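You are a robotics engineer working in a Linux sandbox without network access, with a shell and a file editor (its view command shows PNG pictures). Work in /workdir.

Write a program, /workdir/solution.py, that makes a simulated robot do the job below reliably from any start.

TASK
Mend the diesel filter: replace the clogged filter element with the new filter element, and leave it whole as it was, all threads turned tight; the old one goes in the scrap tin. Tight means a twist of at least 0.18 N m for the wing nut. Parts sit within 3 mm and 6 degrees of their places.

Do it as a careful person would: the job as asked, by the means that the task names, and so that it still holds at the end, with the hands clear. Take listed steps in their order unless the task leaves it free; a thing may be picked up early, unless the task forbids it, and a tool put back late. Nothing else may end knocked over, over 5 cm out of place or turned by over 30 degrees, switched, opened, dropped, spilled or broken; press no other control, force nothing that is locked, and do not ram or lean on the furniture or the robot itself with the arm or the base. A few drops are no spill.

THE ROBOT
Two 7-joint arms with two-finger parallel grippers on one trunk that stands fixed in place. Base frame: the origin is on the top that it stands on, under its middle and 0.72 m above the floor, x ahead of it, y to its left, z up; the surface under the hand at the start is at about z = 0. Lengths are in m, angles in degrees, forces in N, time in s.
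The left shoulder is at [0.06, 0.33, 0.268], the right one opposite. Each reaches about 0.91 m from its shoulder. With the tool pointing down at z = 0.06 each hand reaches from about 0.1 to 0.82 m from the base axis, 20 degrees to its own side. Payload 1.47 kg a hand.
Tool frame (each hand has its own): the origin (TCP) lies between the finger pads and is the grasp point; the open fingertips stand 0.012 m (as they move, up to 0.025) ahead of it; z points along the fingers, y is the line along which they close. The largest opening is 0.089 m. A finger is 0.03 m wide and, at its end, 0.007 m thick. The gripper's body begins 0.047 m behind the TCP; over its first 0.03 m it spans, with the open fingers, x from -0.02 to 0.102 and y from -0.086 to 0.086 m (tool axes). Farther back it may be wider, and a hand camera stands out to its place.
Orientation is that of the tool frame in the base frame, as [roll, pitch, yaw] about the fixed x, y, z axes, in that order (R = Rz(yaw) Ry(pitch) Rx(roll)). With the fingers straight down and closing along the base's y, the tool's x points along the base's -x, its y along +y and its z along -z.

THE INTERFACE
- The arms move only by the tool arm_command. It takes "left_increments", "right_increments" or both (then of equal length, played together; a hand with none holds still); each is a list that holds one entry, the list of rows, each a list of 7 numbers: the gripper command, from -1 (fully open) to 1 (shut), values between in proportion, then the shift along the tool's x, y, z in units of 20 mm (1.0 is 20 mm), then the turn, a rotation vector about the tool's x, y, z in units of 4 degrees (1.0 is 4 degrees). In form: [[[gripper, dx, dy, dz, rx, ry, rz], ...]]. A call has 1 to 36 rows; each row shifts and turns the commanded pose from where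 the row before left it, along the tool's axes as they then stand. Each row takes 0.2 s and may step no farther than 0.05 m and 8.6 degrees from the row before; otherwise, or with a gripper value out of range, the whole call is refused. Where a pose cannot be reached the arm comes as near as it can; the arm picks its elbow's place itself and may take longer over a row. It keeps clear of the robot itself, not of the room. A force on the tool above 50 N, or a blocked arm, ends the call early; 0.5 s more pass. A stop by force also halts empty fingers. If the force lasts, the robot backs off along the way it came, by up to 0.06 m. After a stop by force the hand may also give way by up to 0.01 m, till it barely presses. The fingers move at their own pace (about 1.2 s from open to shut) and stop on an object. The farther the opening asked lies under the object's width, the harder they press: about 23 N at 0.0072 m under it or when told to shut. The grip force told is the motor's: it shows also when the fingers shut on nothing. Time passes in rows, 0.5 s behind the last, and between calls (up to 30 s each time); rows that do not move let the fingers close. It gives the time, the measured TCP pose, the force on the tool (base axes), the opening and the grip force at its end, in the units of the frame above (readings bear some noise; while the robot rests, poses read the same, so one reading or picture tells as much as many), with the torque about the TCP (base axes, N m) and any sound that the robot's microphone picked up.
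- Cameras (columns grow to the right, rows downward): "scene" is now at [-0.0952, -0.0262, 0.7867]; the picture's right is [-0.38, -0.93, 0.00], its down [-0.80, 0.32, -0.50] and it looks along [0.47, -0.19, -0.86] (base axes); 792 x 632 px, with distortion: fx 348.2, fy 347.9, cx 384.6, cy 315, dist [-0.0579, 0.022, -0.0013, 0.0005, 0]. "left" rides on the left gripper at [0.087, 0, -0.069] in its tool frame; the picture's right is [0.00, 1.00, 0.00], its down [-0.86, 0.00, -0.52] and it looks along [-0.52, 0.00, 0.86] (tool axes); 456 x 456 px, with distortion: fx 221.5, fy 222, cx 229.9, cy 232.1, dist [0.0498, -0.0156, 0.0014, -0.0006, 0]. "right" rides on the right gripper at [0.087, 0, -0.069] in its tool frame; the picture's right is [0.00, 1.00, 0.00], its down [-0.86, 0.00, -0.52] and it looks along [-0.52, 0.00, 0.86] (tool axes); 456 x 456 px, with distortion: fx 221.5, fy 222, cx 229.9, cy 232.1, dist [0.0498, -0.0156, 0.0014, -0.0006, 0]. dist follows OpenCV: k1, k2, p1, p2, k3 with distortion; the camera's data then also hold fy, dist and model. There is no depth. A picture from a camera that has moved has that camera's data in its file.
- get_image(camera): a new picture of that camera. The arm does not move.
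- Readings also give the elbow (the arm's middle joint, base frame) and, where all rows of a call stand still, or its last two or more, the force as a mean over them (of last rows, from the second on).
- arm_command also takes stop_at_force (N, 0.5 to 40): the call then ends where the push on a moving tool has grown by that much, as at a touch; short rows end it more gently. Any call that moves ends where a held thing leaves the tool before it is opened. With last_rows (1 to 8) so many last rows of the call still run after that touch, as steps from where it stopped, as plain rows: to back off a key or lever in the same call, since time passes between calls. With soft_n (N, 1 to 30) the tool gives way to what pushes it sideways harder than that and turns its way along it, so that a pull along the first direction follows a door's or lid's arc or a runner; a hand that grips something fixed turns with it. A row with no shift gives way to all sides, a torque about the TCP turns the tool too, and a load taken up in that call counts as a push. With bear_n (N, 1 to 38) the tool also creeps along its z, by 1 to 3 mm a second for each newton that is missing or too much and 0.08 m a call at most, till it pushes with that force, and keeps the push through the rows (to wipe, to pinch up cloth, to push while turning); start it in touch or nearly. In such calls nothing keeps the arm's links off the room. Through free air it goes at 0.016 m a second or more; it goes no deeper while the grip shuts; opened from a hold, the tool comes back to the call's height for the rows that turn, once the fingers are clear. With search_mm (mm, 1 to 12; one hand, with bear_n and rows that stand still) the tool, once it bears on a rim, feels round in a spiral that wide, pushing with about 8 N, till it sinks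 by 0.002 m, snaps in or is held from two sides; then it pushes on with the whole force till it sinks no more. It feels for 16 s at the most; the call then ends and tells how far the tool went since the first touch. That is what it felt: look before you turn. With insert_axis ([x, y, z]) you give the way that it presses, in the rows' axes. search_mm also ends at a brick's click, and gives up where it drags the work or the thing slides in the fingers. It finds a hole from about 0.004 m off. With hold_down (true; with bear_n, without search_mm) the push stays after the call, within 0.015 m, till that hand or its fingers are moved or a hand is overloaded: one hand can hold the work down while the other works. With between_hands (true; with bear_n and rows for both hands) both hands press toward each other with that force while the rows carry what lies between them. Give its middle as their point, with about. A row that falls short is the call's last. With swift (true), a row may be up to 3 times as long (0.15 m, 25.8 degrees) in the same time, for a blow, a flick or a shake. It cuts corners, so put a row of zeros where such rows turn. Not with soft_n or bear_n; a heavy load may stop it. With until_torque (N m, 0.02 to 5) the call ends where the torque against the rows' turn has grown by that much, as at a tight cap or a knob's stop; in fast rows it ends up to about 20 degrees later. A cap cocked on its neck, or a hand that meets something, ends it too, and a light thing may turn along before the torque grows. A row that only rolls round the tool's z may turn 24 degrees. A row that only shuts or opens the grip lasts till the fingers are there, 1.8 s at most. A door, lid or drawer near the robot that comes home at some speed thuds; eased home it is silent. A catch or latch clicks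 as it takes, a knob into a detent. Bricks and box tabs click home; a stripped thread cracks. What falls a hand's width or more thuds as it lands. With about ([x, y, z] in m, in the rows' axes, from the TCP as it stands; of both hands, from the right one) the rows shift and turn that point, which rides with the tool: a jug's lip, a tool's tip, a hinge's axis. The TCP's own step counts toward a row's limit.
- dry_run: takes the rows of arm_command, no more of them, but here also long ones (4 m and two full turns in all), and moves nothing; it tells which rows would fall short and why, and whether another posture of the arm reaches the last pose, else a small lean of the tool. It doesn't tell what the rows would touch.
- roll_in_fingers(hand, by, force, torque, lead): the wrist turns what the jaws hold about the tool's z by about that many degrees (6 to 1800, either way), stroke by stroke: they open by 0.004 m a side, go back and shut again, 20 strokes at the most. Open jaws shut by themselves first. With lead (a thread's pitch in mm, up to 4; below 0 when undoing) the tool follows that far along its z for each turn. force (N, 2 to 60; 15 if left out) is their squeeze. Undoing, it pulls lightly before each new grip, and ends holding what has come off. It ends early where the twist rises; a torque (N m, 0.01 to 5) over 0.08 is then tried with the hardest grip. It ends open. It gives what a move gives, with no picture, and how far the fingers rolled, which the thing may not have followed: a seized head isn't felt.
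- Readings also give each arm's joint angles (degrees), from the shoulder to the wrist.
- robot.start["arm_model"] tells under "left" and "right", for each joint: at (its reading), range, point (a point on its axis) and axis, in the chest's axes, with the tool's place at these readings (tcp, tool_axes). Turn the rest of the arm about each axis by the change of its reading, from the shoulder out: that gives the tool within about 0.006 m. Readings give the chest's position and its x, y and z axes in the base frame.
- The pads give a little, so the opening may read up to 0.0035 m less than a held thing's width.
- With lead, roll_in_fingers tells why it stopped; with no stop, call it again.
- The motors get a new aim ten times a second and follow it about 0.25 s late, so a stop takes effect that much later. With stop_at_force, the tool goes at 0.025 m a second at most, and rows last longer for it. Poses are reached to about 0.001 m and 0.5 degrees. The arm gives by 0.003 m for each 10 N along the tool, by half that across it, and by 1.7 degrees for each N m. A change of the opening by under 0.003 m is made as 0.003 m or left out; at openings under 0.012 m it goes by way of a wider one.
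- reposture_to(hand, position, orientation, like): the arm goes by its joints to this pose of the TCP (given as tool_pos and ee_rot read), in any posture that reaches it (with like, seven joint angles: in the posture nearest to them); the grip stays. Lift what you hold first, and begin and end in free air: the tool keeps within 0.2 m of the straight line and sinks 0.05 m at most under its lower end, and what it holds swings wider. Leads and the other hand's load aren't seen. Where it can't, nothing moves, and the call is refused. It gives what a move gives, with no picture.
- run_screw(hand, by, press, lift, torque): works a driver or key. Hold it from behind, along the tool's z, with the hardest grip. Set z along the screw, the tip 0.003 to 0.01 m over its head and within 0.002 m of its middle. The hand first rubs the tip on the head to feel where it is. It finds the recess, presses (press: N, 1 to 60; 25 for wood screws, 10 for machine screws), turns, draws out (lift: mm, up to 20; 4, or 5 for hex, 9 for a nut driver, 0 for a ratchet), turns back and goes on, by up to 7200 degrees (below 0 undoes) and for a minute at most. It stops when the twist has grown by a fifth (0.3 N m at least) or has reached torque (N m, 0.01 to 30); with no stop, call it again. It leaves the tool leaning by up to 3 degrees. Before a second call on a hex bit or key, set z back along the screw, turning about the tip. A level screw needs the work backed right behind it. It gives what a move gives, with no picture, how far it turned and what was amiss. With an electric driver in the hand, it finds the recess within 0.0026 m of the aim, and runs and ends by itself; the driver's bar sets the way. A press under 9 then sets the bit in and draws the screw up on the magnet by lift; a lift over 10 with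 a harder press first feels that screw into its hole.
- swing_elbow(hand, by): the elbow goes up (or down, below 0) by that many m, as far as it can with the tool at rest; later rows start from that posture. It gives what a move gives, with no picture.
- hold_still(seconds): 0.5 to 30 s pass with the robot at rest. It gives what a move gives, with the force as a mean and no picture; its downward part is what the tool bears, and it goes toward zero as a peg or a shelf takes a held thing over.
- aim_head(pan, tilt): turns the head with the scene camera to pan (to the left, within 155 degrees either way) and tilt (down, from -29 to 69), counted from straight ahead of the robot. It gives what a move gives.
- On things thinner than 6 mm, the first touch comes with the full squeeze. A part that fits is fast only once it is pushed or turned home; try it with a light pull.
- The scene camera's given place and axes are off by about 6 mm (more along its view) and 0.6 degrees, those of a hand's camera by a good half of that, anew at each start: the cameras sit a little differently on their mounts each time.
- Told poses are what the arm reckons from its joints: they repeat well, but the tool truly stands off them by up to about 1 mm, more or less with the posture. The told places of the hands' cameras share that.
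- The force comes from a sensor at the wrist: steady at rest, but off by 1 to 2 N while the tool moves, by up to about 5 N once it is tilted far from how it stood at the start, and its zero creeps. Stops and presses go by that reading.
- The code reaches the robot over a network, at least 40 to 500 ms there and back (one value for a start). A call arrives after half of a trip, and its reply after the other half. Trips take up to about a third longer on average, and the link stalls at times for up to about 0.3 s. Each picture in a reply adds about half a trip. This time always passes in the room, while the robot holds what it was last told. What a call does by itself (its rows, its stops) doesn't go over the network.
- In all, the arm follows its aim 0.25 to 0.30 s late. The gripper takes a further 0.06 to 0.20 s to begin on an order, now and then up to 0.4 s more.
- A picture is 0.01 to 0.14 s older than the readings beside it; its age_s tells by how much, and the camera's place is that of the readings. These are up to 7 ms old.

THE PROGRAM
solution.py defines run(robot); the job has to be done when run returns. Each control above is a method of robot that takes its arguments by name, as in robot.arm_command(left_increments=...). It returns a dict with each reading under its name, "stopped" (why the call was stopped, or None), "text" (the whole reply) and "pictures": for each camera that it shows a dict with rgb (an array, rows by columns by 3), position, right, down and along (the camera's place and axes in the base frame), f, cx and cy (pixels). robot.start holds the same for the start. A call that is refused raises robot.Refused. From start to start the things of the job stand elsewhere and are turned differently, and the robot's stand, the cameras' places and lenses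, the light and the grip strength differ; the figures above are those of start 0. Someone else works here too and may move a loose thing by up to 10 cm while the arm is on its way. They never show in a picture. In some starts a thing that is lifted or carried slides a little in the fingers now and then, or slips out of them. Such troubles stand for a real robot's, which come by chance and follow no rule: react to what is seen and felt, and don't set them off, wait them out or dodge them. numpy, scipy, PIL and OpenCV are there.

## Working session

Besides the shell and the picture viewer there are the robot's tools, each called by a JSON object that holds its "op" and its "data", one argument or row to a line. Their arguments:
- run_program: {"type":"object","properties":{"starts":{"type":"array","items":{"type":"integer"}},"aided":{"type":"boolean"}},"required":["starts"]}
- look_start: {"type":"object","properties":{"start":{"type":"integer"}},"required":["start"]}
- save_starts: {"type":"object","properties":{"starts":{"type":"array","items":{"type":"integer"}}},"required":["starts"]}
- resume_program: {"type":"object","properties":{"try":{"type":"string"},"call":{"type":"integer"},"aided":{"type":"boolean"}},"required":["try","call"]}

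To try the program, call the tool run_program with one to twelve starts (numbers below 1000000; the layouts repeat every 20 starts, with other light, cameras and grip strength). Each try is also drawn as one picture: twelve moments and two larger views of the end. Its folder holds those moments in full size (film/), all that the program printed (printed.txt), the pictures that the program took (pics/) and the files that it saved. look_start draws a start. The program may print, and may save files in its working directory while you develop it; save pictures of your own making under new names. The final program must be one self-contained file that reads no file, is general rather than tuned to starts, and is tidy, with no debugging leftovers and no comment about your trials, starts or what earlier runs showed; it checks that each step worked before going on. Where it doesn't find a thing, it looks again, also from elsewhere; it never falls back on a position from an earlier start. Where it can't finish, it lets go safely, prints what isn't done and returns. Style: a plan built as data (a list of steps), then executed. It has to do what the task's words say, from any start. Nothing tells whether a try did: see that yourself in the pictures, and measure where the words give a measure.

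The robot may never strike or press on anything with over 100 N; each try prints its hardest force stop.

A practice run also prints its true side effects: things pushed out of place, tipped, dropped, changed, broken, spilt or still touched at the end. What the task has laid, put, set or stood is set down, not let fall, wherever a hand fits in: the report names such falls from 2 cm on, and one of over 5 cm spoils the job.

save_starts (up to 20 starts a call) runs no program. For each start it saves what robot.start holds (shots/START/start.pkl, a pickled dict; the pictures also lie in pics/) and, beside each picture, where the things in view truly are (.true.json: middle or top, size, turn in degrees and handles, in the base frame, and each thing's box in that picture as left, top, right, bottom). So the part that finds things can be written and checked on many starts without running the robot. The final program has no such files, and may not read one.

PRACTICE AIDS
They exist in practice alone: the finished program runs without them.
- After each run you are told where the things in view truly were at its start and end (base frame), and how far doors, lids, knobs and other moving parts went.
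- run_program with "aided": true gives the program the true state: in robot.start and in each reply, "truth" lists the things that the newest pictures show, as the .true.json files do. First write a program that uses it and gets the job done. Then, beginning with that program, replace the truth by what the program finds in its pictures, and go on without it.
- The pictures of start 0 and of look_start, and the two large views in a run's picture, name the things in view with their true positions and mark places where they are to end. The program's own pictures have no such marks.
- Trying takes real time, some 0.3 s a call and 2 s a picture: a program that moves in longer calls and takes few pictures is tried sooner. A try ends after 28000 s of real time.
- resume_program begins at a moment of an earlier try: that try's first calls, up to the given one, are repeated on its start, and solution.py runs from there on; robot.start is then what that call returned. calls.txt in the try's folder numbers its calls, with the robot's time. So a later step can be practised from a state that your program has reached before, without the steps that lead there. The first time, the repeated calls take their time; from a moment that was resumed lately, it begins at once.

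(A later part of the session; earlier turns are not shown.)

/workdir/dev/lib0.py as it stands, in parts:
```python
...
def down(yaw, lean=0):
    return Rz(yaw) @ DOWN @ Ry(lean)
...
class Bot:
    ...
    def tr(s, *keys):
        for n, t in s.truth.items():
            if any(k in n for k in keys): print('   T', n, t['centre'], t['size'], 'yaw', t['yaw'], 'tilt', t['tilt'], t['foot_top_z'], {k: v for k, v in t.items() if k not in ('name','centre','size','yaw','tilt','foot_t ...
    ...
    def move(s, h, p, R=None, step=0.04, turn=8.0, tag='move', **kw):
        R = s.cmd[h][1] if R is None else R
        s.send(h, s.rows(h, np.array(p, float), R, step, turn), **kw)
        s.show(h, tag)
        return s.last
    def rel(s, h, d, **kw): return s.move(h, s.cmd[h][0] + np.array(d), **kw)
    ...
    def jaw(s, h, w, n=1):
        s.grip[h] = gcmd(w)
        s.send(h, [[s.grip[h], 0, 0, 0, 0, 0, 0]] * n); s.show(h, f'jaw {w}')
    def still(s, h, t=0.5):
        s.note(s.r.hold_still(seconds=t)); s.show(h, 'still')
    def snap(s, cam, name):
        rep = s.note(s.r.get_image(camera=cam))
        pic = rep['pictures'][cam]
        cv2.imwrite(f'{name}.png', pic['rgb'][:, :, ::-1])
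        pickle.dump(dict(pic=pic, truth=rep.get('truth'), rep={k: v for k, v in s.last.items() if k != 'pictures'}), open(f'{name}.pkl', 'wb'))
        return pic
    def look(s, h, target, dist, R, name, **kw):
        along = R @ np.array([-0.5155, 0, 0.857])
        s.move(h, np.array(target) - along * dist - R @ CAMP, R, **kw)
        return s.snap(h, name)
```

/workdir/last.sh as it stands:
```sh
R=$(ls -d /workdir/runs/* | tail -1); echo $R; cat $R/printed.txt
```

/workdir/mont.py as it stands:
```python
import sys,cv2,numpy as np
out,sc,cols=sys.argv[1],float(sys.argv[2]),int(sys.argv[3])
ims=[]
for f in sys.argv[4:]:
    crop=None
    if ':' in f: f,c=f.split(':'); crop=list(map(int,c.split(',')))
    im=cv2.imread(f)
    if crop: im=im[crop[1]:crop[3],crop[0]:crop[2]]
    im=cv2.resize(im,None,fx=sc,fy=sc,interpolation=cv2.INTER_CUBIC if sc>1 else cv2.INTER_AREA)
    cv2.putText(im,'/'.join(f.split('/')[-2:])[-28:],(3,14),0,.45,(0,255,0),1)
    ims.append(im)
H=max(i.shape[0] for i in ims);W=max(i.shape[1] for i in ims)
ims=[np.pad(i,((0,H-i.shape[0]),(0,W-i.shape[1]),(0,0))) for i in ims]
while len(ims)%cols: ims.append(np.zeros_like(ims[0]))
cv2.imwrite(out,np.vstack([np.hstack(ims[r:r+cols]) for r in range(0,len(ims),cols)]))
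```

{"op": "run_program", "data": {
  "starts": [0],
  "aided": true
}}

```text
start 0: the program ran to its end; ended at 135 s after 98 calls; force stops 0; side effects: df nut is still touched; picture: runs/005_start0/film.png
truly, at the start (base frame, m): new filter element middle [0.406, -0.204, 0.05], turned 57.0 degrees; filter cover middle [0.3, -0.009, 0.106], turned -90.0 degrees; copper washer middle [0.3, -0.009, 0.143], turned -90.0 degrees; wing nut middle [0.3, -0.009, 0.157], turned -90.0 degrees; scrap tin middle [0.24, -0.184, 0.033], turned -90.0 degrees; rubber seal middle [0.321, -0.309, 0.033], turned -90.0 degrees; rubber seal middle [0.379, -0.309, 0.033], turned -90.0 degrees; rubber seal middle [0.263, -0.309, 0.033], turned -90.0 degrees; rubber seal middle [0.205, -0.309, 0.033], turned -90.0 degrees; dust ring middle [0.321, -0.389, 0.033], turned -90.0 degrees; dust ring middle [0.379, -0.389, 0.033], turned -90.0 degrees; dust ring middle [0.263, -0.389, 0.033], turned -90.0 degrees; filter body middle [0.3, -0.009, 0.084], turned -90.0 degrees; filter board middle [0.3, -0.084, 0.008], turned -90.0 degrees; dust ring middle [0.205, -0.389, 0.033], turned -90.0 degrees; thick short bolt middle [0.452, 0.219, 0.011], turned 67.0 degrees
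truly, at the end (base frame, m): new filter element middle [0.406, -0.204, 0.05], turned 57.0 degrees; filter cover middle [0.3, -0.009, 0.106], turned -90.0 degrees; copper washer middle [0.3, -0.009, 0.143], turned -90.0 degrees; wing nut middle [0.3, -0.009, 0.196], turned 180.0 degrees; scrap tin middle [0.24, -0.184, 0.033], turned -90.0 degrees; filter body middle [0.3, -0.009, 0.084], turned -90.0 degrees; filter board middle [0.3, -0.084, 0.008], turned -90.0 degrees; thick short bolt middle [0.452, 0.219, 0.011], turned 67.0 degrees; small nut middle [0.476, 0.237, 0.007], turned -30.0 degrees; thin short bolt middle [0.478, 0.255, 0.009], turned 105.0 degrees; big nut middle [0.469, 0.271, 0.009], turned -70.0 degrees; rubber seal middle [0.321, -0.309, 0.033], turned -90.0 degrees; rubber seal middle [0.263, -0.309, 0.033], turned -90.0 degrees; small nut middle [0.492, 0.226, 0.007], turned -50.0 degrees; rubber seal middle [0.379, -0.309, 0.033], turned -90.0 degrees; rubber seal middle [0.205, -0.309, 0.033], turned -90.0 degrees
truly, parts that move: ball stud turns from 0 (shut) to 22 (open) degrees: -0 at the start, -0 to -0 on the way, -0 at the end
5 -0.03] w=4.0 ff=21 q7=-126 
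   T wing nut [0.3, -0.009, 0.162] [0.049, 0.021, 0.024] yaw 180.0 tilt 0 [0.151, 0.174] {}
[106] move p=[299.7 -9.2 188.8] yaw=-0.1 z=[-0.1 0.1] F=[1.3 1.4 -5.1] T=[0.04 0.02 0.00] w=4.0 ff=21 q7=-126 
[107] still p=[299.7 -9.2 188.8] yaw=-0.1 z=[-0.1 0.1] F=[0.7 0.7 -5.7] T=[0.02 0.02 0.00] w=4.0 ff=21 q7=-126 
[109] move p=[299.7 -9.1 188.8] yaw=-0.1 z=[-0.1 0.1] F=[0.1 -0.1 0.1] T=[0.02 0.04 -0.01] w=4.0 ff=21 q7=-126 
[111] jaw 0.06 p=[299.9 -9.1 189.4] yaw=-0.1 z=[-0.1 0.0] F=[0.2 0.3 0.2] T=[-0.03 0.03 0.00] w=60.5 ff=0 q7=-126 
[114] roll 180 p=[300.0 -9.1 188.9] yaw=179.7 z=[-0.1 0.1] F=[0.5 -0.1 0.2] T=[0.02 0.07 0.01] w=60.5 ff=0 q7=51 
[115] jaw 0 p=[300.3 -9.1 189.0] yaw=179.7 z=[-0.1 0.1] F=[0.4 0.1 0.2] T=[0.03 0.06 0.00] w=4.0 ff=21 q7=51 
[118] roll -180 p=[299.8 -9.1 189.7] yaw=0.0 z=[0.1 0.0] F=[1.0 0.7 -1.6] T=[0.08 0.05 0.00] w=4.0 ff=21 q7=-126 
   T wing nut [0.3, -0.009, 0.163] [0.049, 0.021, 0.024] yaw 0.0 tilt 0 [0.151, 0.175] {}
[120] move p=[299.8 -9.1 189.7] yaw=0.0 z=[0.1 0.0] F=[1.4 1.5 -5.5] T=[0.07 0.03 0.00] w=4.0 ff=21 q7=-126 
[121] still p=[299.8 -9.1 189.7] yaw=0.0 z=[0.1 0.0] F=[1.0 0.8 -6.1] T=[0.06 0.05 -0.01] w=4.0 ff=21 q7=-126 
[122] move p=[299.8 -9.1 189.7] yaw=0.0 z=[0.1 0.0] F=[0.3 -0.2 -3.7] T=[0.05 0.06 -0.01] w=4.0 ff=22 q7=-126 
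[124] jaw 0.06 p=[299.9 -8.8 190.2] yaw=0.0 z=[-0.0 0.1] F=[0.3 -0.2 0.0] T=[0.04 0.05 0.01] w=60.5 ff=0 q7=-126 
[126] roll 180 p=[299.9 -8.7 190.4] yaw=179.9 z=[-0.2 0.0] F=[0.2 0.1 0.0] T=[-0.01 0.03 0.01] w=60.5 ff=0 q7=51 
[128] jaw 0 p=[300.0 -9.0 190.2] yaw=-180.0 z=[-0.2 -0.0] F=[0.3 -1.2 0.1] T=[-0.04 0.04 0.00] w=4.0 ff=21 q7=51 
[131] roll -180 p=[300.2 -9.0 190.9] yaw=0.1 z=[0.1 -0.1] F=[0.4 0.2 0.2] T=[0.00 0.07 0.00] w=4.0 ff=21 q7=-126 
   T wing nut [0.3, -0.009, 0.164] [0.049, 0.021, 0.024] yaw 180.0 tilt 0 [0.152, 0.176] {}
[132] move p=[299.8 -9.5 193.3] yaw=-0.1 z=[0.1 -0.1] F=[0.3 0.4 -0.3] T=[-0.05 0.05 0.01] w=4.0 ff=21 q7=-126 
[133] still p=[299.8 -9.4 193.2] yaw=-0.1 z=[0.1 -0.1] F=[0.3 0.4 -0.2] T=[-0.05 0.05 0.01] w=4.0 ff=20 q7=-126 
free
[135] move p=[300.0 -9.3 223.1] yaw=-0.1 z=[0.1 -0.1] F=[0.4 0.1 -0.5] T=[0.00 0.07 0.00] w=4.0 ff=20 q7=-126 
   T copper washer [0.3, -0.009, 0.143] [0.03, 0.029, 0.005] yaw -90.0 tilt 0 [0.14, 0.145] {}
   T wing nut [0.3, -0.009, 0.196] [0.049, 0.021, 0.024] yaw 180.0 tilt 0 [0.184, 0.208] {}
   T filter body [0.3, -0.009, 0.084] [0.14, 0.09, 0.138] yaw -90.0 tilt 0 [0.015, 0.153] {}
```

```bash
cd /workdir; ./last.sh | head -70 | cut -c1-200
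```

```text
/workdir/runs/005_start0
[2] move p=[299.8 349.9 349.7] yaw=0.0 z=[0.0 -0.1] F=[-0.1 -0.1 0.3] T=[0.02 -0.03 0.00] w=88.7 ff=0 q7=-161 
[4] move p=[250.2 249.4 249.4] yaw=-45.1 z=[20.1 -20.4] F=[-0.1 0.6 1.1] T=[0.01 0.07 -0.04] w=88.7 ff=0 q7=-172 
[6] move p=[224.6 168.7 238.5] yaw=-47.8 z=[23.6 -26.3] F=[0.0 0.6 1.4] T=[0.05 0.11 -0.04] w=88.7 ff=0 q7=-153 left hand out of reach, approached as far as the arm can: row 3 (row 3: joint 2, 4 at it
[9] move p=[300.0 -8.9 250.8] yaw=-90.0 z=[0.2 -0.2] F=[0.3 0.0 0.7] T=[0.02 0.02 0.01] w=88.7 ff=0 q7=-37 
[11] jaw 0.02 p=[299.8 -9.1 250.6] yaw=-90.1 z=[-0.2 0.0] F=[0.4 0.1 0.2] T=[-0.02 0.06 -0.01] w=20.3 ff=0 q7=-37 
[12] move p=[300.1 -9.1 190.0] yaw=-90.1 z=[-0.3 -0.1] F=[0.2 -0.1 0.1] T=[0.01 0.03 0.00] w=20.3 ff=0 q7=-37 
[13] jaw 0.012 p=[300.1 -9.2 190.0] yaw=-90.1 z=[-0.3 -0.1] F=[0.3 0.1 0.2] T=[0.00 0.05 0.00] w=12.4 ff=0 q7=-37 
[16] move p=[300.2 -9.0 181.9] yaw=-90.1 z=[-0.3 -0.1] F=[0.3 0.0 0.7] T=[-0.02 0.08 0.00] w=12.4 ff=0 q7=-37 stopped in row 11 (right hand): the force on the tool changed by as much as was asked; the
[16] move p=[300.3 -8.9 183.0] yaw=-90.1 z=[-0.3 -0.1] F=[0.5 0.0 0.0] T=[0.01 0.08 -0.01] w=12.4 ff=0 q7=-37 
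[18] jaw 0 p=[300.2 -8.9 183.0] yaw=-90.1 z=[-0.3 -0.1] F=[0.0 0.1 0.2] T=[0.00 0.08 0.01] w=4.0 ff=21 q7=-37 
[19] roll -5 p=[300.1 -8.9 183.0] yaw=-85.1 z=[-0.3 -0.1] F=[-0.3 -0.4 0.5] T=[0.05 0.00 -0.02] w=4.0 ff=21 q7=-42 
[20] roll -5 p=[300.1 -8.9 183.0] yaw=-80.2 z=[-0.3 -0.1] F=[0.0 -0.2 0.5] T=[0.02 0.04 -0.02] w=4.0 ff=21 q7=-47 
[20] roll -5 p=[300.1 -8.9 183.1] yaw=-75.2 z=[-0.2 -0.1] F=[0.3 -0.2 0.4] T=[0.02 0.07 -0.02] w=4.0 ff=21 q7=-52 
[21] roll -5 p=[300.1 -8.9 183.1] yaw=-70.1 z=[-0.2 -0.1] F=[0.0 -0.1 0.5] T=[0.00 0.05 -0.02] w=4.0 ff=21 q7=-57 
[22] roll -5 p=[300.1 -8.9 183.1] yaw=-65.1 z=[-0.2 -0.1] F=[0.1 0.0 0.4] T=[0.00 0.04 0.00] w=4.0 ff=21 q7=-62 
[23] roll -5 p=[300.1 -8.9 183.1] yaw=-60.1 z=[-0.2 -0.1] F=[0.2 -0.1 0.4] T=[0.04 0.04 0.00] w=4.0 ff=21 q7=-67 
[24] roll -60 p=[299.9 -9.0 183.4] yaw=-0.1 z=[-0.0 -0.1] F=[0.5 -0.2 0.5] T=[0.01 0.04 -0.02] w=4.0 ff=21 q7=-126 
   T wing nut [0.3, -0.009, 0.157] [0.049, 0.021, 0.024] yaw 0.0 tilt 0 [0.145, 0.169] {}
[25] move p=[299.9 -9.0 183.4] yaw=-0.1 z=[-0.0 -0.1] F=[1.6 1.6 -4.0] T=[0.06 0.02 0.01] w=4.0 ff=21 q7=-126 
[26] still p=[299.9 -9.0 183.4] yaw=-0.1 z=[-0.0 -0.1] F=[1.1 1.0 -5.4] T=[0.03 0.04 0.01] w=4.0 ff=21 q7=-126 
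[27] move p=[299.9 -9.0 183.4] yaw=-0.1 z=[-0.0 -0.1] F=[-0.3 -1.0 0.3] T=[0.00 0.08 0.00] w=4.0 ff=22 q7=-126 
[29] jaw 0.06 p=[300.0 -9.3 182.8] yaw=-0.1 z=[0.1 -0.0] F=[0.5 0.0 0.4] T=[0.00 0.07 0.00] w=59.6 ff=0 q7=-126 
[31] roll 180 p=[300.2 -8.9 183.3] yaw=179.9 z=[-0.2 0.1] F=[0.5 0.0 0.6] T=[0.02 0.05 0.01] w=59.6 ff=0 q7=51 
[33] jaw 0 p=[299.8 -9.0 183.4] yaw=179.9 z=[-0.3 0.1] F=[0.3 -0.3 0.6] T=[0.02 0.01 0.01] w=4.0 ff=21 q7=51 
[35] roll -180 p=[300.3 -9.0 184.0] yaw=-0.0 z=[0.2 0.0] F=[0.6 0.2 0.3] T=[-0.01 0.04 0.00] w=4.0 ff=21 q7=-126 
   T wing nut [0.3, -0.009, 0.158] [0.049, 0.021, 0.024] yaw 180.0 tilt 0 [0.146, 0.17] {}
[36] move p=[300.3 -9.0 184.1] yaw=-0.1 z=[0.2 -0.0] F=[1.7 1.9 -4.8] T=[0.02 0.01 0.02] w=4.0 ff=21 q7=-126 
[37] still p=[300.3 -9.0 184.1] yaw=-0.1 z=[0.2 -0.0] F=[1.0 1.1 -5.8] T=[0.01 0.01 0.02] w=4.0 ff=21 q7=-126 
[38] move p=[300.3 -9.0 184.1] yaw=-0.1 z=[0.2 -0.0] F=[-0.5 -0.9 0.0] T=[-0.02 0.03 0.01] w=4.0 ff=21 q7=-126 
[40] jaw 0.06 p=[299.7 -9.3 183.4] yaw=-0.1 z=[0.0 0.1] F=[0.3 0.0 0.4] T=[0.01 0.05 0.01] w=59.9 ff=0 q7=-126 
[42] roll 180 p=[300.5 -9.2 184.0] yaw=179.8 z=[-0.1 -0.1] F=[0.5 -0.1 0.2] T=[0.01 0.08 0.00] w=59.9 ff=0 q7=52 
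[44] jaw 0 p=[300.4 -9.1 183.8] yaw=179.9 z=[-0.1 -0.1] F=[0.5 0.0 0.2] T=[0.02 0.08 -0.02] w=4.0 ff=21 q7=52 
[46] roll -180 p=[300.0 -9.3 184.5] yaw=-0.1 z=[0.1 0.1] F=[0.7 -0.2 0.4] T=[0.02 0.08 0.00] w=4.0 ff=21 q7=-126 
   T wing nut [0.3, -0.009, 0.159] [0.049, 0.021, 0.024] yaw 0.0 tilt 0 [0.147, 0.17] {}
[47] move p=[299.9 -9.3 184.5] yaw=-0.2 z=[0.1 0.1] F=[1.6 1.4 -4.9] T=[0.05 0.03 0.02] w=4.0 ff=21 q7=-126 
[48] still p=[299.9 -9.3 184.5] yaw=-0.2 z=[0.1 0.1] F=[0.9 0.7 -5.7] T=[0.04 0.02 0.02] w=4.0 ff=21 q7=-126 
[49] move p=[299.9 -9.3 184.5] yaw=-0.2 z=[0.1 0.1] F=[-0.4 -1.2 0.2] T=[0.00 0.05 0.02] w=4.0 ff=21 q7=-126 
[51] jaw 0.06 p=[300.3 -8.8 185.1] yaw=-0.3 z=[0.1 -0.0] F=[0.4 -0.1 0.3] T=[0.02 0.06 0.01] w=59.6 ff=0 q7=-126 
[53] roll 180 p=[300.2 -8.7 184.8] yaw=179.5 z=[-0.3 0.1] F=[0.4 0.0 0.1] T=[0.00 0.07 0.01] w=59.6 ff=0 q7=52 
[55] jaw 0 p=[300.2 -9.0 184.7] yaw=-180.0 z=[-0.3 -0.0] F=[0.3 -1.6 0.2] T=[-0.01 0.06 0.00] w=4.0 ff=21 q7=51 
[57] roll -180 p=[300.1 -9.0 185.4] yaw=-0.0 z=[0.2 -0.1] F=[0.2 0.1 0.4] T=[-0.03 0.05 -0.02] w=4.0 ff=21 q7=-126 
   T wing nut [0.3, -0.009, 0.159] [0.049, 0.021, 0.024] yaw 180.0 tilt 0 [0.148, 0.171] {}
[58] move p=[300.0 -9.0 185.4] yaw=-0.1 z=[0.2 -0.0] F=[1.4 1.8 -5.1] T=[0.00 0.01 0.00] w=4.0 ff=21 q7=-126 
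[60] still p=[300.1 -9.0 185.4] yaw=-0.1 z=[0.2 -0.0] F=[0.8 1.1 -5.8] T=[-0.01 0.03 0.00] w=4.0 ff=22 q7=-126 
[60] move p=[300.1 -9.0 185.4] yaw=-0.1 z=[0.2 -0.1] F=[-0.5 -0.7 0.0] T=[-0.05 0.07 0.00] w=4.0 ff=21 q7=-126 
[62] jaw 0.06 p=[300.2 -8.9 186.0] yaw=-0.0 z=[0.0 0.1] F=[0.4 0.0 0.3] T=[0.00 0.05 0.00] w=59.6 ff=0 q7=-126 
[64] roll 180 p=[300.4 -8.8 185.6] yaw=179.8 z=[-0.2 0.0] F=[0.1 0.0 0.1] T=[0.01 0.02 0.00] w=59.6 ff=0 q7=51 
[66] jaw 0 p=[300.7 -9.2 185.5] yaw=179.8 z=[-0.2 0.0] F=[0.1 -0.7 0.3] T=[-0.05 0.02 0.02] w=4.0 ff=21 q7=51 
[68] roll -180 p=[299.8 -9.2 186.3] yaw=-0.1 z=[0.2 -0.0] F=[0.0 -0.1 0.2] T=[0.00 0.04 0.00] w=4.0 ff=21 q7=-126 
   T wing nut [0.3, -0.009, 0.16] [0.049, 0.021, 0.024] yaw 0.0 tilt 0 [0.148, 0.172] {}
[70] move p=[299.8 -9.2 186.3] yaw=-0.2 z=[0.2 -0.0] F=[1.3 1.4 -5.1] T=[0.05 0.02 0.01] w=4.0 ff=20 q7=-126 
[71] still p=[299.8 -9.2 186.3] yaw=-0.2 z=[0.2 -0.0] F=[0.7 0.7 -5.9] T=[0.04 0.02 0.01] w=4.0 ff=21 q7=-126 
[72] move p=[299.8 -9.2 186.3] yaw=-0.2 z=[0.2 -0.0] F=[-0.6 -1.1 0.1] T=[-0.02 0.05 0.00] w=4.0 ff=21 q7=-126 
[73] jaw 0.06 p=[299.8 -8.8 186.9] yaw=-0.2 z=[0.2 0.1] F=[0.1 -0.2 0.2] T=[0.03 0.02 0.01] w=60.5 ff=0 q7=-126 
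[75] roll 180 p=[300.1 -8.8 186.4] yaw=179.9 z=[-0.0 -0.0] F=[0.2 -0.1 0.4] T=[0.02 0.04 0.01] w=60.5 ff=0 q7=51 
[77] jaw 0 p=[300.2 -9.1 186.2] yaw=179.9 z=[-0.0 -0.0] F=[0.2 -0.9 0.4] T=[-0.01 0.04 0.02] w=4.0 ff=21 q7=51 
[80] roll -180 p=[299.9 -9.2 187.0] yaw=0.1 z=[-0.0 0.1] F=[0.6 -0.6 0.2] T=[0.03 0.07 0.00] w=4.0 ff=21 q7=-126 
   T wing nut [0.3, -0.009, 0.161] [0.049, 0.021, 0.024] yaw -180.0 tilt 0 [0.149, 0.173] {}
[81] move p=[299.9 -9.3 187.0] yaw=0.0 z=[-0.0 0.1] F=[1.5 1.2 -5.0] T=[0.06 0.02 0.02] w=4.0 ff=21 q7=-126 
[82] still p=[299.9 -9.3 187.0] yaw=0.0 z=[-0.0 0.1] F=[1.0 0.6 -5.6] T=[0.04 0.04 0.02] w=4.0 ff=21 q7=-126 
[83] move p=[299.9 -9.2 187.0] yaw=0.0 z=[-0.0 0.1] F=[0.4 -0.2 0.3] T=[0.03 0.06 0.02] w=4.0 ff=20 q7=-126 
[86] jaw 0.06 p=[300.1 -9.3 187.7] yaw=0.0 z=[-0.0 0.0] F=[0.4 0.0 0.2] T=[0.00 0.07 0.01] w=60.5 ff=0 q7=-126 
[88] roll 180 p=[300.2 -9.3 187.3] yaw=179.9 z=[-0.2 0.1] F=[0.5 0.0 0.3] T=[0.00 0.07 0.01] w=60.5 ff=0 q7=51 
[90] jaw 0 p=[300.2 -9.2 187.3] yaw=-179.9 z=[-0.2 0.1] F=[0.5 0.0 0.3] T=[0.00 0.06 0.02] w=4.0 ff=21 q7=51 
[92] roll -180 p=[299.9 -9.2 188.0] yaw=0.0 z=[0.1 0.0] F=[0.4 -0.3 0.1] T=[-0.01 0.03 0.00] w=4.0 ff=21 q7=-126 
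   T wing nut [0.3, -0.009, 0.162] [0.049, 0.021, 0.024] yaw 0.0 tilt 0 [0.15, 0.173] {}
[93] move p=[299.9 -9.2 188.0] yaw=-0.2 z=[0.1 -0.0] F=[1.4 1.4 -4.9] T=[0.03 0.00 0.01] w=4.0 ff=21 q7=-126 
[94] still p=[299.9 -9.2 188.0] yaw=-0.2 z=[0.1 -0.0] F=[0.9 0.7 -5.9] T=[0.02 0.01 0.01] w=4.0 ff=21 q7=-126 
[96] move p=[299.9 -9.2 188.0] yaw=-0.2 z=[0.1 -0.0] F=[0.3 0.0 0.1] T=[-0.01 0.04 0.01] w=4.0 ff=21 q7=-126 
```

```bash
cd /workdir; tail -4 runs/005_start0/calls.txt; cat > dev/e4.py <<'E'
def run(robot):
    b = Bot(robot); h = 'right'
    F = np.array([0.3, -0.009, 0]); Z = np.array([0, 0, 1.])
    def put(p, z, yaw, w, name):
        b.move(h, [p[0], p[1], max(b.cmd[h][0][2], z + .03)], down(yaw), step=0.02)
        b.move(h, [p[0], p[1], z + 0.008], step=0.02)
        b.snap(h, name + '_held')
        b.move(h, [p[0], p[1], z - 0.008], step=0.001, stop_at_force=2)
        b.jaw(h, w)
        b.rel(h, Z * 0.03, step=0.015); b.snap(h, name + '_put')
        b.move(h, [p[0], p[1], 0.23], step=0.03)
    b.snap(h, 'nut_above')
    put(F + [-0.1, 0.06, 0], 0.015 + 0.038, 0, 0.02, 'nut')
    b.jaw(h, 0.045)
    b.move(h, F + Z * 0.22, down(0)); b.snap(h, 'washer_on0')
    b.move(h, F + Z * 0.162, step=0.02); b.snap(h, 'washer_on'); b.snap('left', 'l_washer')
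    b.jaw(h, 0)
    b.rel(h, Z * 0.04, step=0.004); b.snap(h, 'washer_above'); b.snap('left', 'l_washer2')
    put(F + [-0.1, 0.0, 0], 0.015 + 0.025, 0, 0.045, 'washer')
    b.tr('wing', 'copper')
    b.move(h, F + Z * 0.22, down(0)); b.snap(h, 'cover_on0')
    b.move(h, F + Z * 0.155, step=0.02); b.snap(h, 'cover_on')
    b.jaw(h, 0)
    b.rel(h, Z * 0.02, step=0.002, stop_at_force=10); b.still(h)
    b.rel(h, Z * 0.085, step=0.005); b.snap(h, 'cover_above'); b.snap('left', 'l_cover2')
    b.tr('filter', 'plate', 'spring')
    print(list(b.truth))
E
cat dev/lib0.py dev/e4.py > solution.py
```

```text
95 132.8 s hold_still
96 134.6 s arm_command
97 134.7 s get_image
98 134.8 s get_image
```

{"op": "resume_program", "data": {
  "try": "005_start0",
  "call": 98,
  "aided": true
}}

```text
start 0: the program ran to its end; ended at 178 s after 37 calls; force stops 0; side effects: df cover is still touched; picture: runs/006_start0/film.png
truly, at the start (base frame, m): new filter element middle [0.406, -0.204, 0.05], turned 57.0 degrees; filter cover middle [0.3, -0.009, 0.106], turned -90.0 degrees; copper washer middle [0.3, -0.009, 0.143], turned -90.0 degrees; wing nut middle [0.3, -0.009, 0.157], turned -90.0 degrees; scrap tin middle [0.24, -0.184, 0.033], turned -90.0 degrees; rubber seal middle [0.321, -0.309, 0.033], turned -90.0 degrees; rubber seal middle [0.379, -0.309, 0.033], turned -90.0 degrees; rubber seal middle [0.263, -0.309, 0.033], turned -90.0 degrees; rubber seal middle [0.205, -0.309, 0.033], turned -90.0 degrees; dust ring middle [0.321, -0.389, 0.033], turned -90.0 degrees; dust ring middle [0.379, -0.389, 0.033], turned -90.0 degrees; dust ring middle [0.263, -0.389, 0.033], turned -90.0 degrees; filter body middle [0.3, -0.009, 0.084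], turned -90.0 degrees; filter board middle [0.3, -0.084, 0.008], turned -90.0 degrees; dust ring middle [0.205, -0.389, 0.033], turned -90.0 degrees; thick short bolt middle [0.452, 0.219, 0.011], turned 67.0 degrees
truly, at the end (base frame, m): new filter element middle [0.406, -0.204, 0.05], turned 57.0 degrees; pressure plate middle [0.3, -0.009, 0.112], turned -90.0 degrees; filter cover middle [0.3, -0.009, 0.211], turned -90.0 degrees; copper washer middle [0.2, -0.009, 0.018], turned -90.0 degrees; wing nut middle [0.199, 0.051, 0.027], turned 180.0 degrees; clogged filter element middle [0.3, -0.009, 0.07], turned -90.0 degrees; scrap tin middle [0.24, -0.184, 0.033], turned -90.0 degrees; filter body middle [0.3, -0.009, 0.084], turned -90.0 degrees; filter board middle [0.3, -0.084, 0.008], turned -90.0 degrees; thick short bolt middle [0.452, 0.219, 0.011], turned 67.0 degrees; small nut middle [0.476, 0.237, 0.007], turned -30.0 degrees; thin short bolt middle [0.478, 0.255, 0.009], turned 105.0 degrees; big nut middle [0.469, 0.271, 0.009], turned -70.0 degrees; small nut middle [0.492, 0.226, 0.007], turned -50.0 degrees; flat washer middle [0.503, 0.243, 0.005], turned -90.0 degrees; big nut middle [0.495, 0.277, 0.009], turned -90.0 degrees
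truly, parts that move: ball stud turns from 0 (shut) to 22 (open) degrees: -0 at the start, -0 to -0 on the way, -0 at the end
1 z=[-0.2 0.1] F=[0.3 0.0 -0.2] T=[0.01 0.05 0.00] w=30.1 ff=23 q7=-116 
[158] move p=[199.2 -9.4 47.9] yaw=-0.1 z=[-0.2 0.1] F=[0.2 -0.2 -0.3] T=[0.02 0.04 0.00] w=30.1 ff=23 q7=-114 
[161] move p=[199.5 -9.0 40.0] yaw=-0.1 z=[-0.2 0.1] F=[0.1 0.1 0.4] T=[0.00 0.06 0.00] w=30.1 ff=22 q7=-114 stopped in row 11 (right hand): the force on the tool changed by as much as was asked; the commanded pose now lies on the row's line, as far along as the tool got
[163] jaw 0.045 p=[199.5 -9.0 39.9] yaw=-0.1 z=[-0.2 0.1] F=[0.3 0.1 -0.1] T=[-0.01 0.04 0.00] w=44.8 ff=0 q7=-114 
[164] move p=[199.7 -8.8 69.8] yaw=-0.1 z=[-0.2 0.2] F=[0.2 0.3 0.1] T=[-0.03 0.03 0.00] w=44.8 ff=0 q7=-115 
[166] move p=[199.8 -9.3 230.4] yaw=-0.1 z=[-0.2 0.2] F=[0.3 0.1 0.2] T=[-0.01 0.05 0.01] w=44.8 ff=0 q7=-116 
   T copper washer [0.2, -0.009, 0.018] [0.03, 0.029, 0.005] yaw -90.0 tilt 0 [0.015, 0.02] {}
   T wing nut [0.199, 0.051, 0.027] [0.049, 0.021, 0.024] yaw 180.0 tilt 0 [0.015, 0.039] {}
[167] move p=[300.1 -8.7 219.8] yaw=-0.1 z=[-0.3 0.1] F=[0.1 0.3 0.3] T=[-0.03 0.03 0.00] w=44.8 ff=0 q7=-127 
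[168] move p=[298.7 -8.7 154.1] yaw=-0.1 z=[-0.3 0.0] F=[0.3 0.2 0.1] T=[-0.02 0.05 0.01] w=44.8 ff=0 q7=-127 
[170] jaw 0 p=[298.7 -8.6 154.4] yaw=-0.1 z=[-0.2 0.1] F=[0.2 0.0 0.4] T=[-0.07 0.02 0.01] w=23.9 ff=23 q7=-127 
[172] move p=[299.4 -9.1 175.4] yaw=-0.1 z=[-0.2 0.1] F=[0.3 0.1 -1.6] T=[0.00 0.05 0.01] w=23.9 ff=23 q7=-127 
[174] still p=[299.3 -9.1 175.0] yaw=-0.1 z=[-0.2 0.1] F=[0.3 0.1 -1.7] T=[-0.01 0.04 0.00] w=23.9 ff=23 q7=-127 
[178] move p=[299.4 -9.4 260.0] yaw=-0.1 z=[-0.2 0.1] F=[0.2 0.1 -1.8] T=[0.00 0.03 0.00] w=23.9 ff=23 q7=-127 
   T new filter element [0.406, -0.204, 0.05] [0.052, 0.052, 0.07] yaw 57.0 tilt 0 [0.015, 0.085] {}
   T filter cover [0.3, -0.009, 0.211] [0.08, 0.08, 0.069] yaw -90.0 tilt 0 [0.176, 0.246] {}
   T filter body [0.3, -0.009, 0.084] [0.14, 0.09, 0.138] yaw -90.0 tilt 0 [0.015, 0.153] {}
   T filter board [0.3, -0.084, 0.008] [0.328, 0.27, 0.015] yaw -90.0 tilt 0 [0.0, 0.015] {}
   T pressure plate [0.3, -0.009, 0.112] [0.044, 0.042, 0.014] yaw -90.0 tilt 0 [0.105, 0.119] {}
   T clogged filter element [0.3, -0.009, 0.07] [0.052, 0.052, 0.07] yaw -90.0 tilt 0 [0.035, 0.105] {}
['new filter element', 'filter cover', 'copper washer', 'wing nut', 'scrap tin', 'filter body', 'filter board', 'thick short bolt', 'small nut', 'thin short bolt', 'big nut', 'rubber seal', 'flat washer', 'ball stud', 'pressure plate', 'clogged filter element']
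```

```bash
cd /workdir; ./last.sh | head -14 | cut -c1-200
```

```text
/workdir/runs/006_start0
[137] move p=[199.6 50.9 223.1] yaw=-0.0 z=[-0.2 0.0] F=[0.5 0.1 -0.2] T=[0.00 0.07 0.01] w=4.0 ff=21 q7=-112 
[139] move p=[198.9 50.9 60.8] yaw=-0.1 z=[-0.3 0.0] F=[0.4 0.3 -0.1] T=[-0.02 0.06 0.01] w=4.0 ff=21 q7=-109 
[142] move p=[199.3 51.1 53.7] yaw=-0.1 z=[-0.2 0.1] F=[0.3 0.1 0.5] T=[0.02 0.04 0.01] w=4.0 ff=20 q7=-109 stopped in row 10 (right hand): the force on the tool changed by as much as was asked; the c
[143] jaw 0.02 p=[199.3 51.1 53.7] yaw=-0.1 z=[-0.2 0.0] F=[0.5 0.1 0.4] T=[0.01 0.07 0.01] w=20.0 ff=0 q7=-109 
[144] move p=[198.7 50.9 84.1] yaw=-0.0 z=[-0.2 0.1] F=[0.3 -0.1 0.1] T=[0.03 0.05 0.00] w=20.0 ff=0 q7=-110 
[146] move p=[199.4 50.3 230.3] yaw=-0.1 z=[-0.2 0.2] F=[0.3 -0.2 0.1] T=[0.03 0.05 0.00] w=20.0 ff=0 q7=-112 
[147] jaw 0.045 p=[199.6 50.8 230.6] yaw=-0.1 z=[-0.2 0.1] F=[0.4 0.2 0.3] T=[-0.02 0.05 0.01] w=44.8 ff=0 q7=-112 
[149] move p=[300.5 -9.4 219.9] yaw=-0.1 z=[-0.3 0.2] F=[0.3 -0.2 0.2] T=[0.04 0.04 0.00] w=44.8 ff=0 q7=-127 
[150] move p=[299.6 -9.2 161.7] yaw=-0.1 z=[-0.3 0.0] F=[0.3 -0.1 0.0] T=[0.03 0.04 -0.01] w=44.8 ff=0 q7=-127 
[152] jaw 0 p=[299.2 -9.0 161.9] yaw=-0.1 z=[-0.2 0.1] F=[0.2 -0.2 0.1] T=[0.04 0.03 0.00] w=30.1 ff=23 q7=-127 
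[154] move p=[299.5 -9.1 202.6] yaw=-0.1 z=[-0.2 0.2] F=[0.5 0.0 -0.1] T=[0.02 0.08 0.00] w=30.1 ff=23 q7=-127 
[156] move p=[199.5 -9.6 202.4] yaw=-0.1 z=[-0.2 0.1] F=[0.3 0.0 -0.2] T=[0.01 0.05 0.00] w=30.1 ff=23 q7=-116 
[158] move p=[199.2 -9.4 47.9] yaw=-0.1 z=[-0.2 0.1] F=[0.2 -0.2 -0.3] T=[0.02 0.04 0.00] w=30.1 ff=23 q7=-114 
```

```bash
cd /workdir; R=runs/006_start0; c=128,128,338,338; python3 mont.py pics/a.png 1.8 4 $(for n in nut_above nut_held nut_put washer_on0 washer_on washer_above washer_held washer_put cover_on0 cover_on cover_above l_cover2; do echo $R/$n.png:$c; done); tail -3 $R/calls.txt
```

```text
133 177.6 s arm_command
134 177.7 s get_image
135 177.8 s get_image
```

View /workdir/pics/a.png

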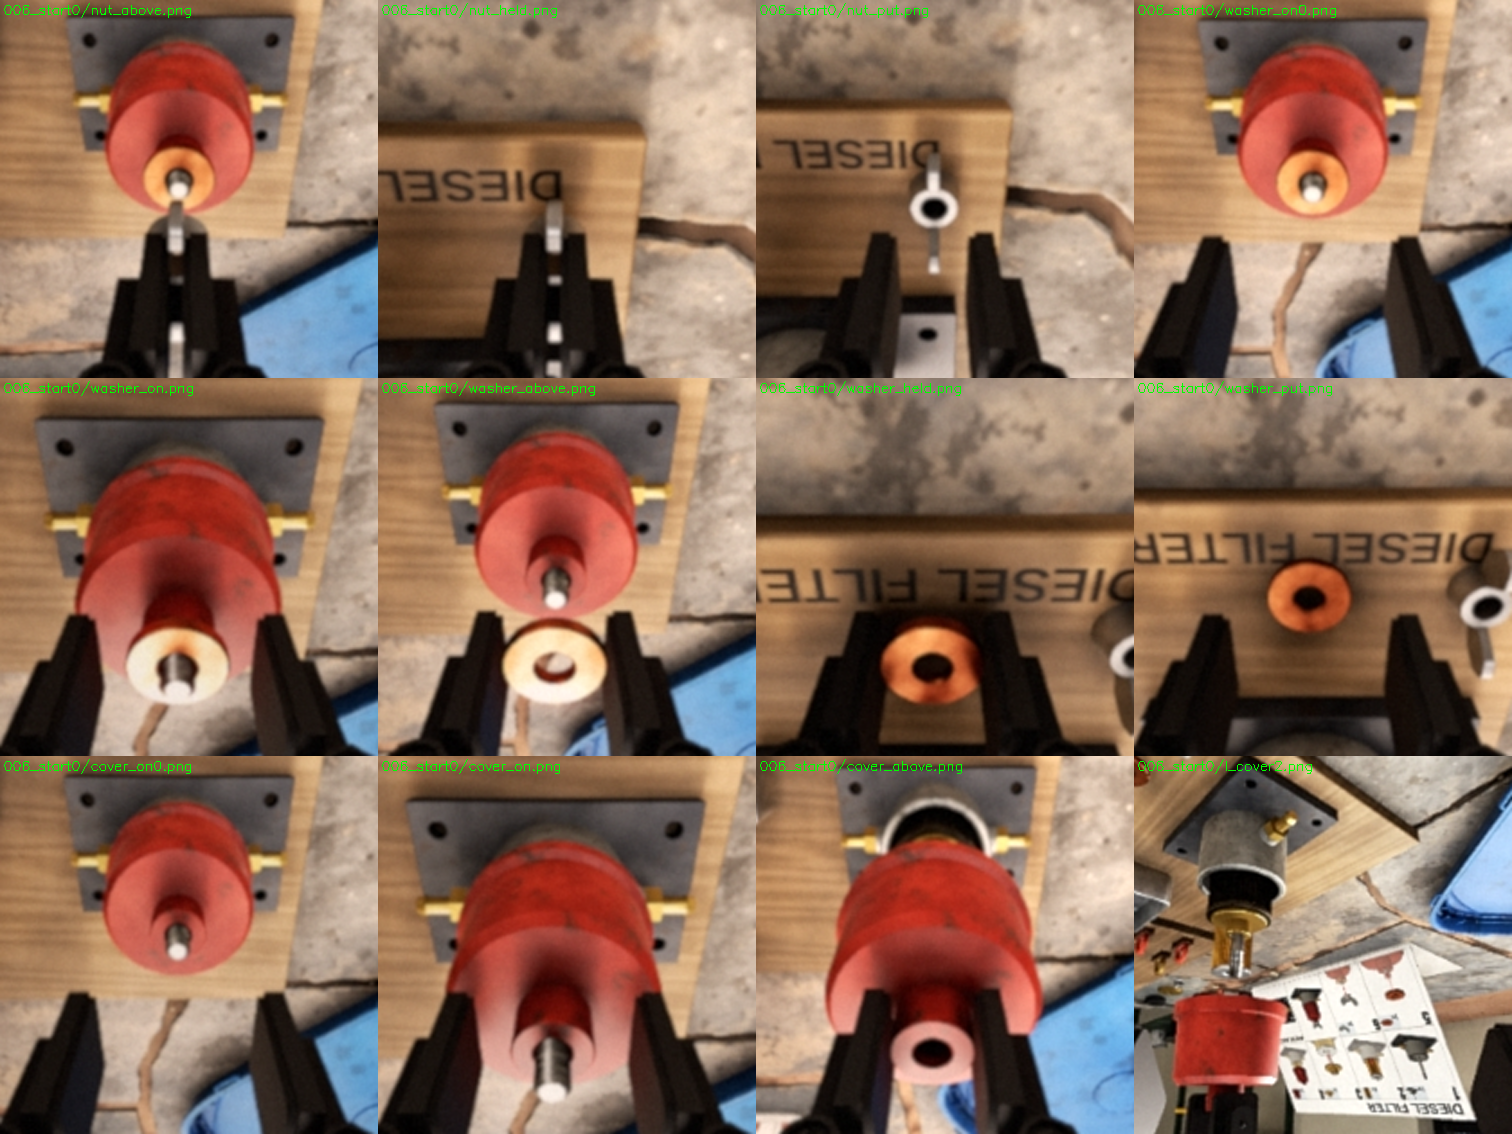

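```bash
cd /workdir; cat > dev/e5.py <<'E'
def run(robot):
    b = Bot(robot); h = 'right'
    F = np.array([0.3, -0.009, 0]); Z = np.array([0, 0, 1.])
    def put(p, z, yaw, w, name):
        b.move(h, [p[0], p[1], max(b.cmd[h][0][2], z + .03)], down(yaw), step=0.02)
        b.move(h, [p[0], p[1], z + 0.008], step=0.02)
        b.snap(h, name + '_held')
        b.move(h, [p[0], p[1], z - 0.008], step=0.001, stop_at_force=2)
        b.jaw(h, w)
        b.rel(h, Z * 0.03, step=0.015); b.snap(h, name + '_put')
        b.move(h, [p[0], p[1], 0.23], step=0.03)
    b.move('left', [0.22, 0.25, 0.3])
    b.move(h, b.cmd[h][0], down(-90))
    put(F + [0.092, 0.03, 0], 0.099, -179, 0.04, 'cover')
    b.move(h, F + Z * 0.22, down(-90)); b.snap(h, 'plate_on90')
    b.move(h, F + Z * 0.22, down(0)); b.snap(h, 'plate_on0')
    b.look('left', F + Z * 0.11, 0.24, down(-48, -35), 'l_plate')
    b.move(h, F + Z * 0.18, step=0.02); b.snap(h, 'plate_on1')
    b.move(h, F + Z * 0.134, step=0.002, stop_at_force=3); b.snap(h, 'plate_on'); b.snap('left', 'l_plate1')
    b.jaw(h, 0)
    b.rel(h, Z * 0.02, step=0.002, stop_at_force=10); b.still(h)
    b.rel(h, Z * 0.05, step=0.005); b.snap(h, 'plate_above'); b.snap('left', 'l_plate2')
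    put(F + [-0.1, -0.06, 0], 0.015 + 0.029, 0, 0.035, 'plate')
    b.jaw(h, 0.07)
    b.move(h, F + Z * 0.2, down(0)); b.snap(h, 'old_on0'); b.snap('left', 'l_old0')
    b.move(h, F + Z * 0.14, step=0.02); b.snap(h, 'old_on1')
    b.move(h, F + Z * 0.11, step=0.002, stop_at_force=3); b.snap(h, 'old_on'); b.snap('left', 'l_old1')
    b.jaw(h, 0)
    b.rel(h, Z * 0.02, step=0.002, stop_at_force=10); b.still(h)
    b.rel(h, Z * 0.115, step=0.005); b.snap(h, 'old_above'); b.snap('left', 'l_old2')
    put(np.array([0.24, -0.184, 0]), 0.015 + 0.077, 0, 0.07, 'old')
    b.move(h, F + Z * 0.2, down(0)); b.snap(h, 'body0'); b.snap('left', 'l_body')
    b.move(h, F + Z * 0.2 + [0.07,0,0], down(0)); b.snap(h, 'body1')
    b.move(h, F + Z * 0.2, down(-90)); b.snap(h, 'body2')
    b.snap('scene', 'scene')
    b.tr('filter', 'plate', 'spring')
E
cat dev/lib0.py dev/e5.py > solution.py
```

```text
(no output)
```

{"op": "resume_program", "data": {
  "try": "006_start0",
  "call": 135,
  "aided": true
}}

```text
start 0: the program ran to its end; ended at 268 s after 66 calls; force stops 1, the hardest at 50 N; side effects: none; picture: runs/007_start0/film.png
truly, at the start (base frame, m): new filter element middle [0.406, -0.204, 0.05], turned 57.0 degrees; filter cover middle [0.3, -0.009, 0.106], turned -90.0 degrees; copper washer middle [0.3, -0.009, 0.143], turned -90.0 degrees; wing nut middle [0.3, -0.009, 0.157], turned -90.0 degrees; scrap tin middle [0.24, -0.184, 0.033], turned -90.0 degrees; rubber seal middle [0.321, -0.309, 0.033], turned -90.0 degrees; rubber seal middle [0.379, -0.309, 0.033], turned -90.0 degrees; rubber seal middle [0.263, -0.309, 0.033], turned -90.0 degrees; rubber seal middle [0.205, -0.309, 0.033], turned -90.0 degrees; dust ring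 middle [0.321, -0.389, 0.033], turned -90.0 degrees; dust ring middle [0.379, -0.389, 0.033], turned -90.0 degrees; dust ring middle [0.263, -0.389, 0.033], turned -90.0 degrees; filter body middle [0.3, -0.009, 0.084], turned -90.0 degrees; filter board middle [0.3, -0.084, 0.008], turned -90.0 degrees; dust ring middle [0.205, -0.389, 0.033], turned -90.0 degrees; thick short bolt middle [0.452, 0.219, 0.011], turned 67.0 degrees
truly, at the end (base frame, m): new filter element middle [0.406, -0.204, 0.05], turned 57.0 degrees; pressure plate middle [0.201, -0.067, 0.022], turned -91.0 degrees; filter cover middle [0.392, 0.022, 0.05], turned 91.0 degrees; copper washer middle [0.2, -0.009, 0.018], turned -90.0 degrees; wing nut middle [0.199, 0.051, 0.027], turned 180.0 degrees; clogged filter element middle [0.24, -0.184, 0.054], turned -90.0 degrees; scrap tin middle [0.24, -0.184, 0.033], turned -90.0 degrees; filter body middle [0.3, -0.009, 0.084], turned -90.0 degrees; filter board middle [0.3, -0.084, 0.008], turned -90.0 degrees; thick short bolt middle [0.452, 0.219, 0.011], turned 67.0 degrees; rubber seal middle [0.321, -0.309, 0.033], turned -90.0 degrees; rubber seal middle [0.263, -0.309, 0.033], turned -90.0 degrees; rubber seal middle [0.205, -0.309, 0.033], turned -90.0 degrees; rubber seal middle [0.379, -0.309, 0.033], turned -90.0 degrees; ball stud middle [0.544, 0.262, 0.016], turned to -0.0 degrees (shut 0.0, open 22.0); ball joint middle [0.58, 0.247, 0.014], turned 122.0 degrees
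truly, parts that move: ball stud turns from 0 (shut) to 22 (open) degrees: -0 at the start, -0 to -0 on the way, -0 at the end
0 z=[-0.1 0.1] F=[0.3 0.1 0.1] T=[0.01 0.05 0.00] w=70.0 ff=0 q7=-127 
[235] move p=[301.4 -8.9 139.8] yaw=-0.0 z=[-0.1 0.1] F=[0.4 0.0 0.0] T=[0.01 0.06 0.00] w=70.0 ff=0 q7=-127 
[238] move p=[301.5 -8.7 109.2] yaw=-0.0 z=[0.0 0.2] F=[0.3 0.1 0.4] T=[0.01 0.05 0.00] w=70.0 ff=0 q7=-127 
[241] jaw 0 p=[301.6 -8.6 109.6] yaw=-0.0 z=[0.0 0.2] F=[0.2 0.0 0.7] T=[0.01 0.06 0.00] w=52.0 ff=22 q7=-127 
[243] move p=[301.1 -8.7 129.5] yaw=-0.0 z=[0.0 0.2] F=[0.5 0.0 -1.1] T=[0.01 0.07 0.00] w=52.0 ff=22 q7=-127 
[244] still p=[301.1 -8.7 129.3] yaw=-0.0 z=[0.0 0.2] F=[0.4 0.0 -1.1] T=[0.02 0.06 0.01] w=52.0 ff=22 q7=-127 
[250] move p=[300.6 -8.5 245.0] yaw=0.0 z=[-0.1 -0.2] F=[0.3 -0.2 -0.6] T=[0.04 0.06 0.00] w=52.0 ff=22 q7=-127 
[253] move p=[240.9 -183.6 244.6] yaw=0.0 z=[-0.1 -0.1] F=[0.6 0.0 -0.9] T=[0.01 0.10 0.01] w=52.0 ff=23 q7=-136 
[255] move p=[241.0 -183.5 100.3] yaw=0.0 z=[-0.1 -0.1] F=[0.2 -0.2 -0.3] T=[0.04 0.03 0.01] w=52.0 ff=22 q7=-136 
[257] move p=[241.1 -183.6 93.9] yaw=0.0 z=[-0.1 -0.1] F=[0.3 0.0 0.0] T=[0.06 0.02 0.00] w=52.0 ff=23 q7=-136 stopped in row 8 (right hand): the force on the tool changed by as much as was asked; the commanded pose now lies on the row's line, as far along as the tool got
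[258] jaw 0.07 p=[241.1 -183.6 93.9] yaw=0.0 z=[-0.1 -0.1] F=[0.3 -0.2 0.1] T=[0.04 0.05 0.01] w=70.4 ff=0 q7=-136 
[259] move p=[240.4 -183.6 124.1] yaw=-0.0 z=[-0.0 -0.1] F=[0.4 -0.2 0.1] T=[0.05 0.06 0.00] w=70.4 ff=0 q7=-135 
[261] move p=[239.9 -183.2 229.8] yaw=0.0 z=[0.0 -0.0] F=[0.2 -0.3 0.0] T=[0.06 0.04 0.00] w=70.4 ff=0 q7=-135 
[263] move p=[300.6 -8.2 199.4] yaw=0.0 z=[-0.1 -0.2] F=[0.2 -0.4 0.2] T=[0.06 0.03 0.00] w=70.4 ff=0 q7=-127 
[264] move p=[371.5 -8.9 199.6] yaw=0.0 z=[-0.3 -0.2] F=[0.1 -0.2 0.2] T=[0.05 0.02 0.01] w=70.4 ff=0 q7=-134 
[267] move p=[301.0 -8.8 199.4] yaw=-90.3 z=[0.2 -0.1] F=[0.4 -0.2 0.4] T=[0.05 0.06 0.01] w=70.4 ff=0 q7=-38 
   T new filter element [0.406, -0.204, 0.05] [0.052, 0.052, 0.07] yaw 57.0 tilt 0 [0.015, 0.085] {}
   T pressure plate [0.201, -0.067, 0.022] [0.044, 0.042, 0.014] yaw -91.0 tilt 0 [0.015, 0.029] {}
   T filter cover [0.392, 0.022, 0.05] [0.08, 0.08, 0.069] yaw 91.0 tilt 0 [0.015, 0.084] {}
   T clogged filter element [0.24, -0.184, 0.054] [0.052, 0.052, 0.07] yaw -90.0 tilt 0 [0.019, 0.089] {}
   T filter body [0.3, -0.009, 0.084] [0.14, 0.09, 0.138] yaw -90.0 tilt 0 [0.015, 0.153] {}
   T filter board [0.3, -0.084, 0.008] [0.328, 0.27, 0.015] yaw -90.0 tilt 0 [0.0, 0.015] {}
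```

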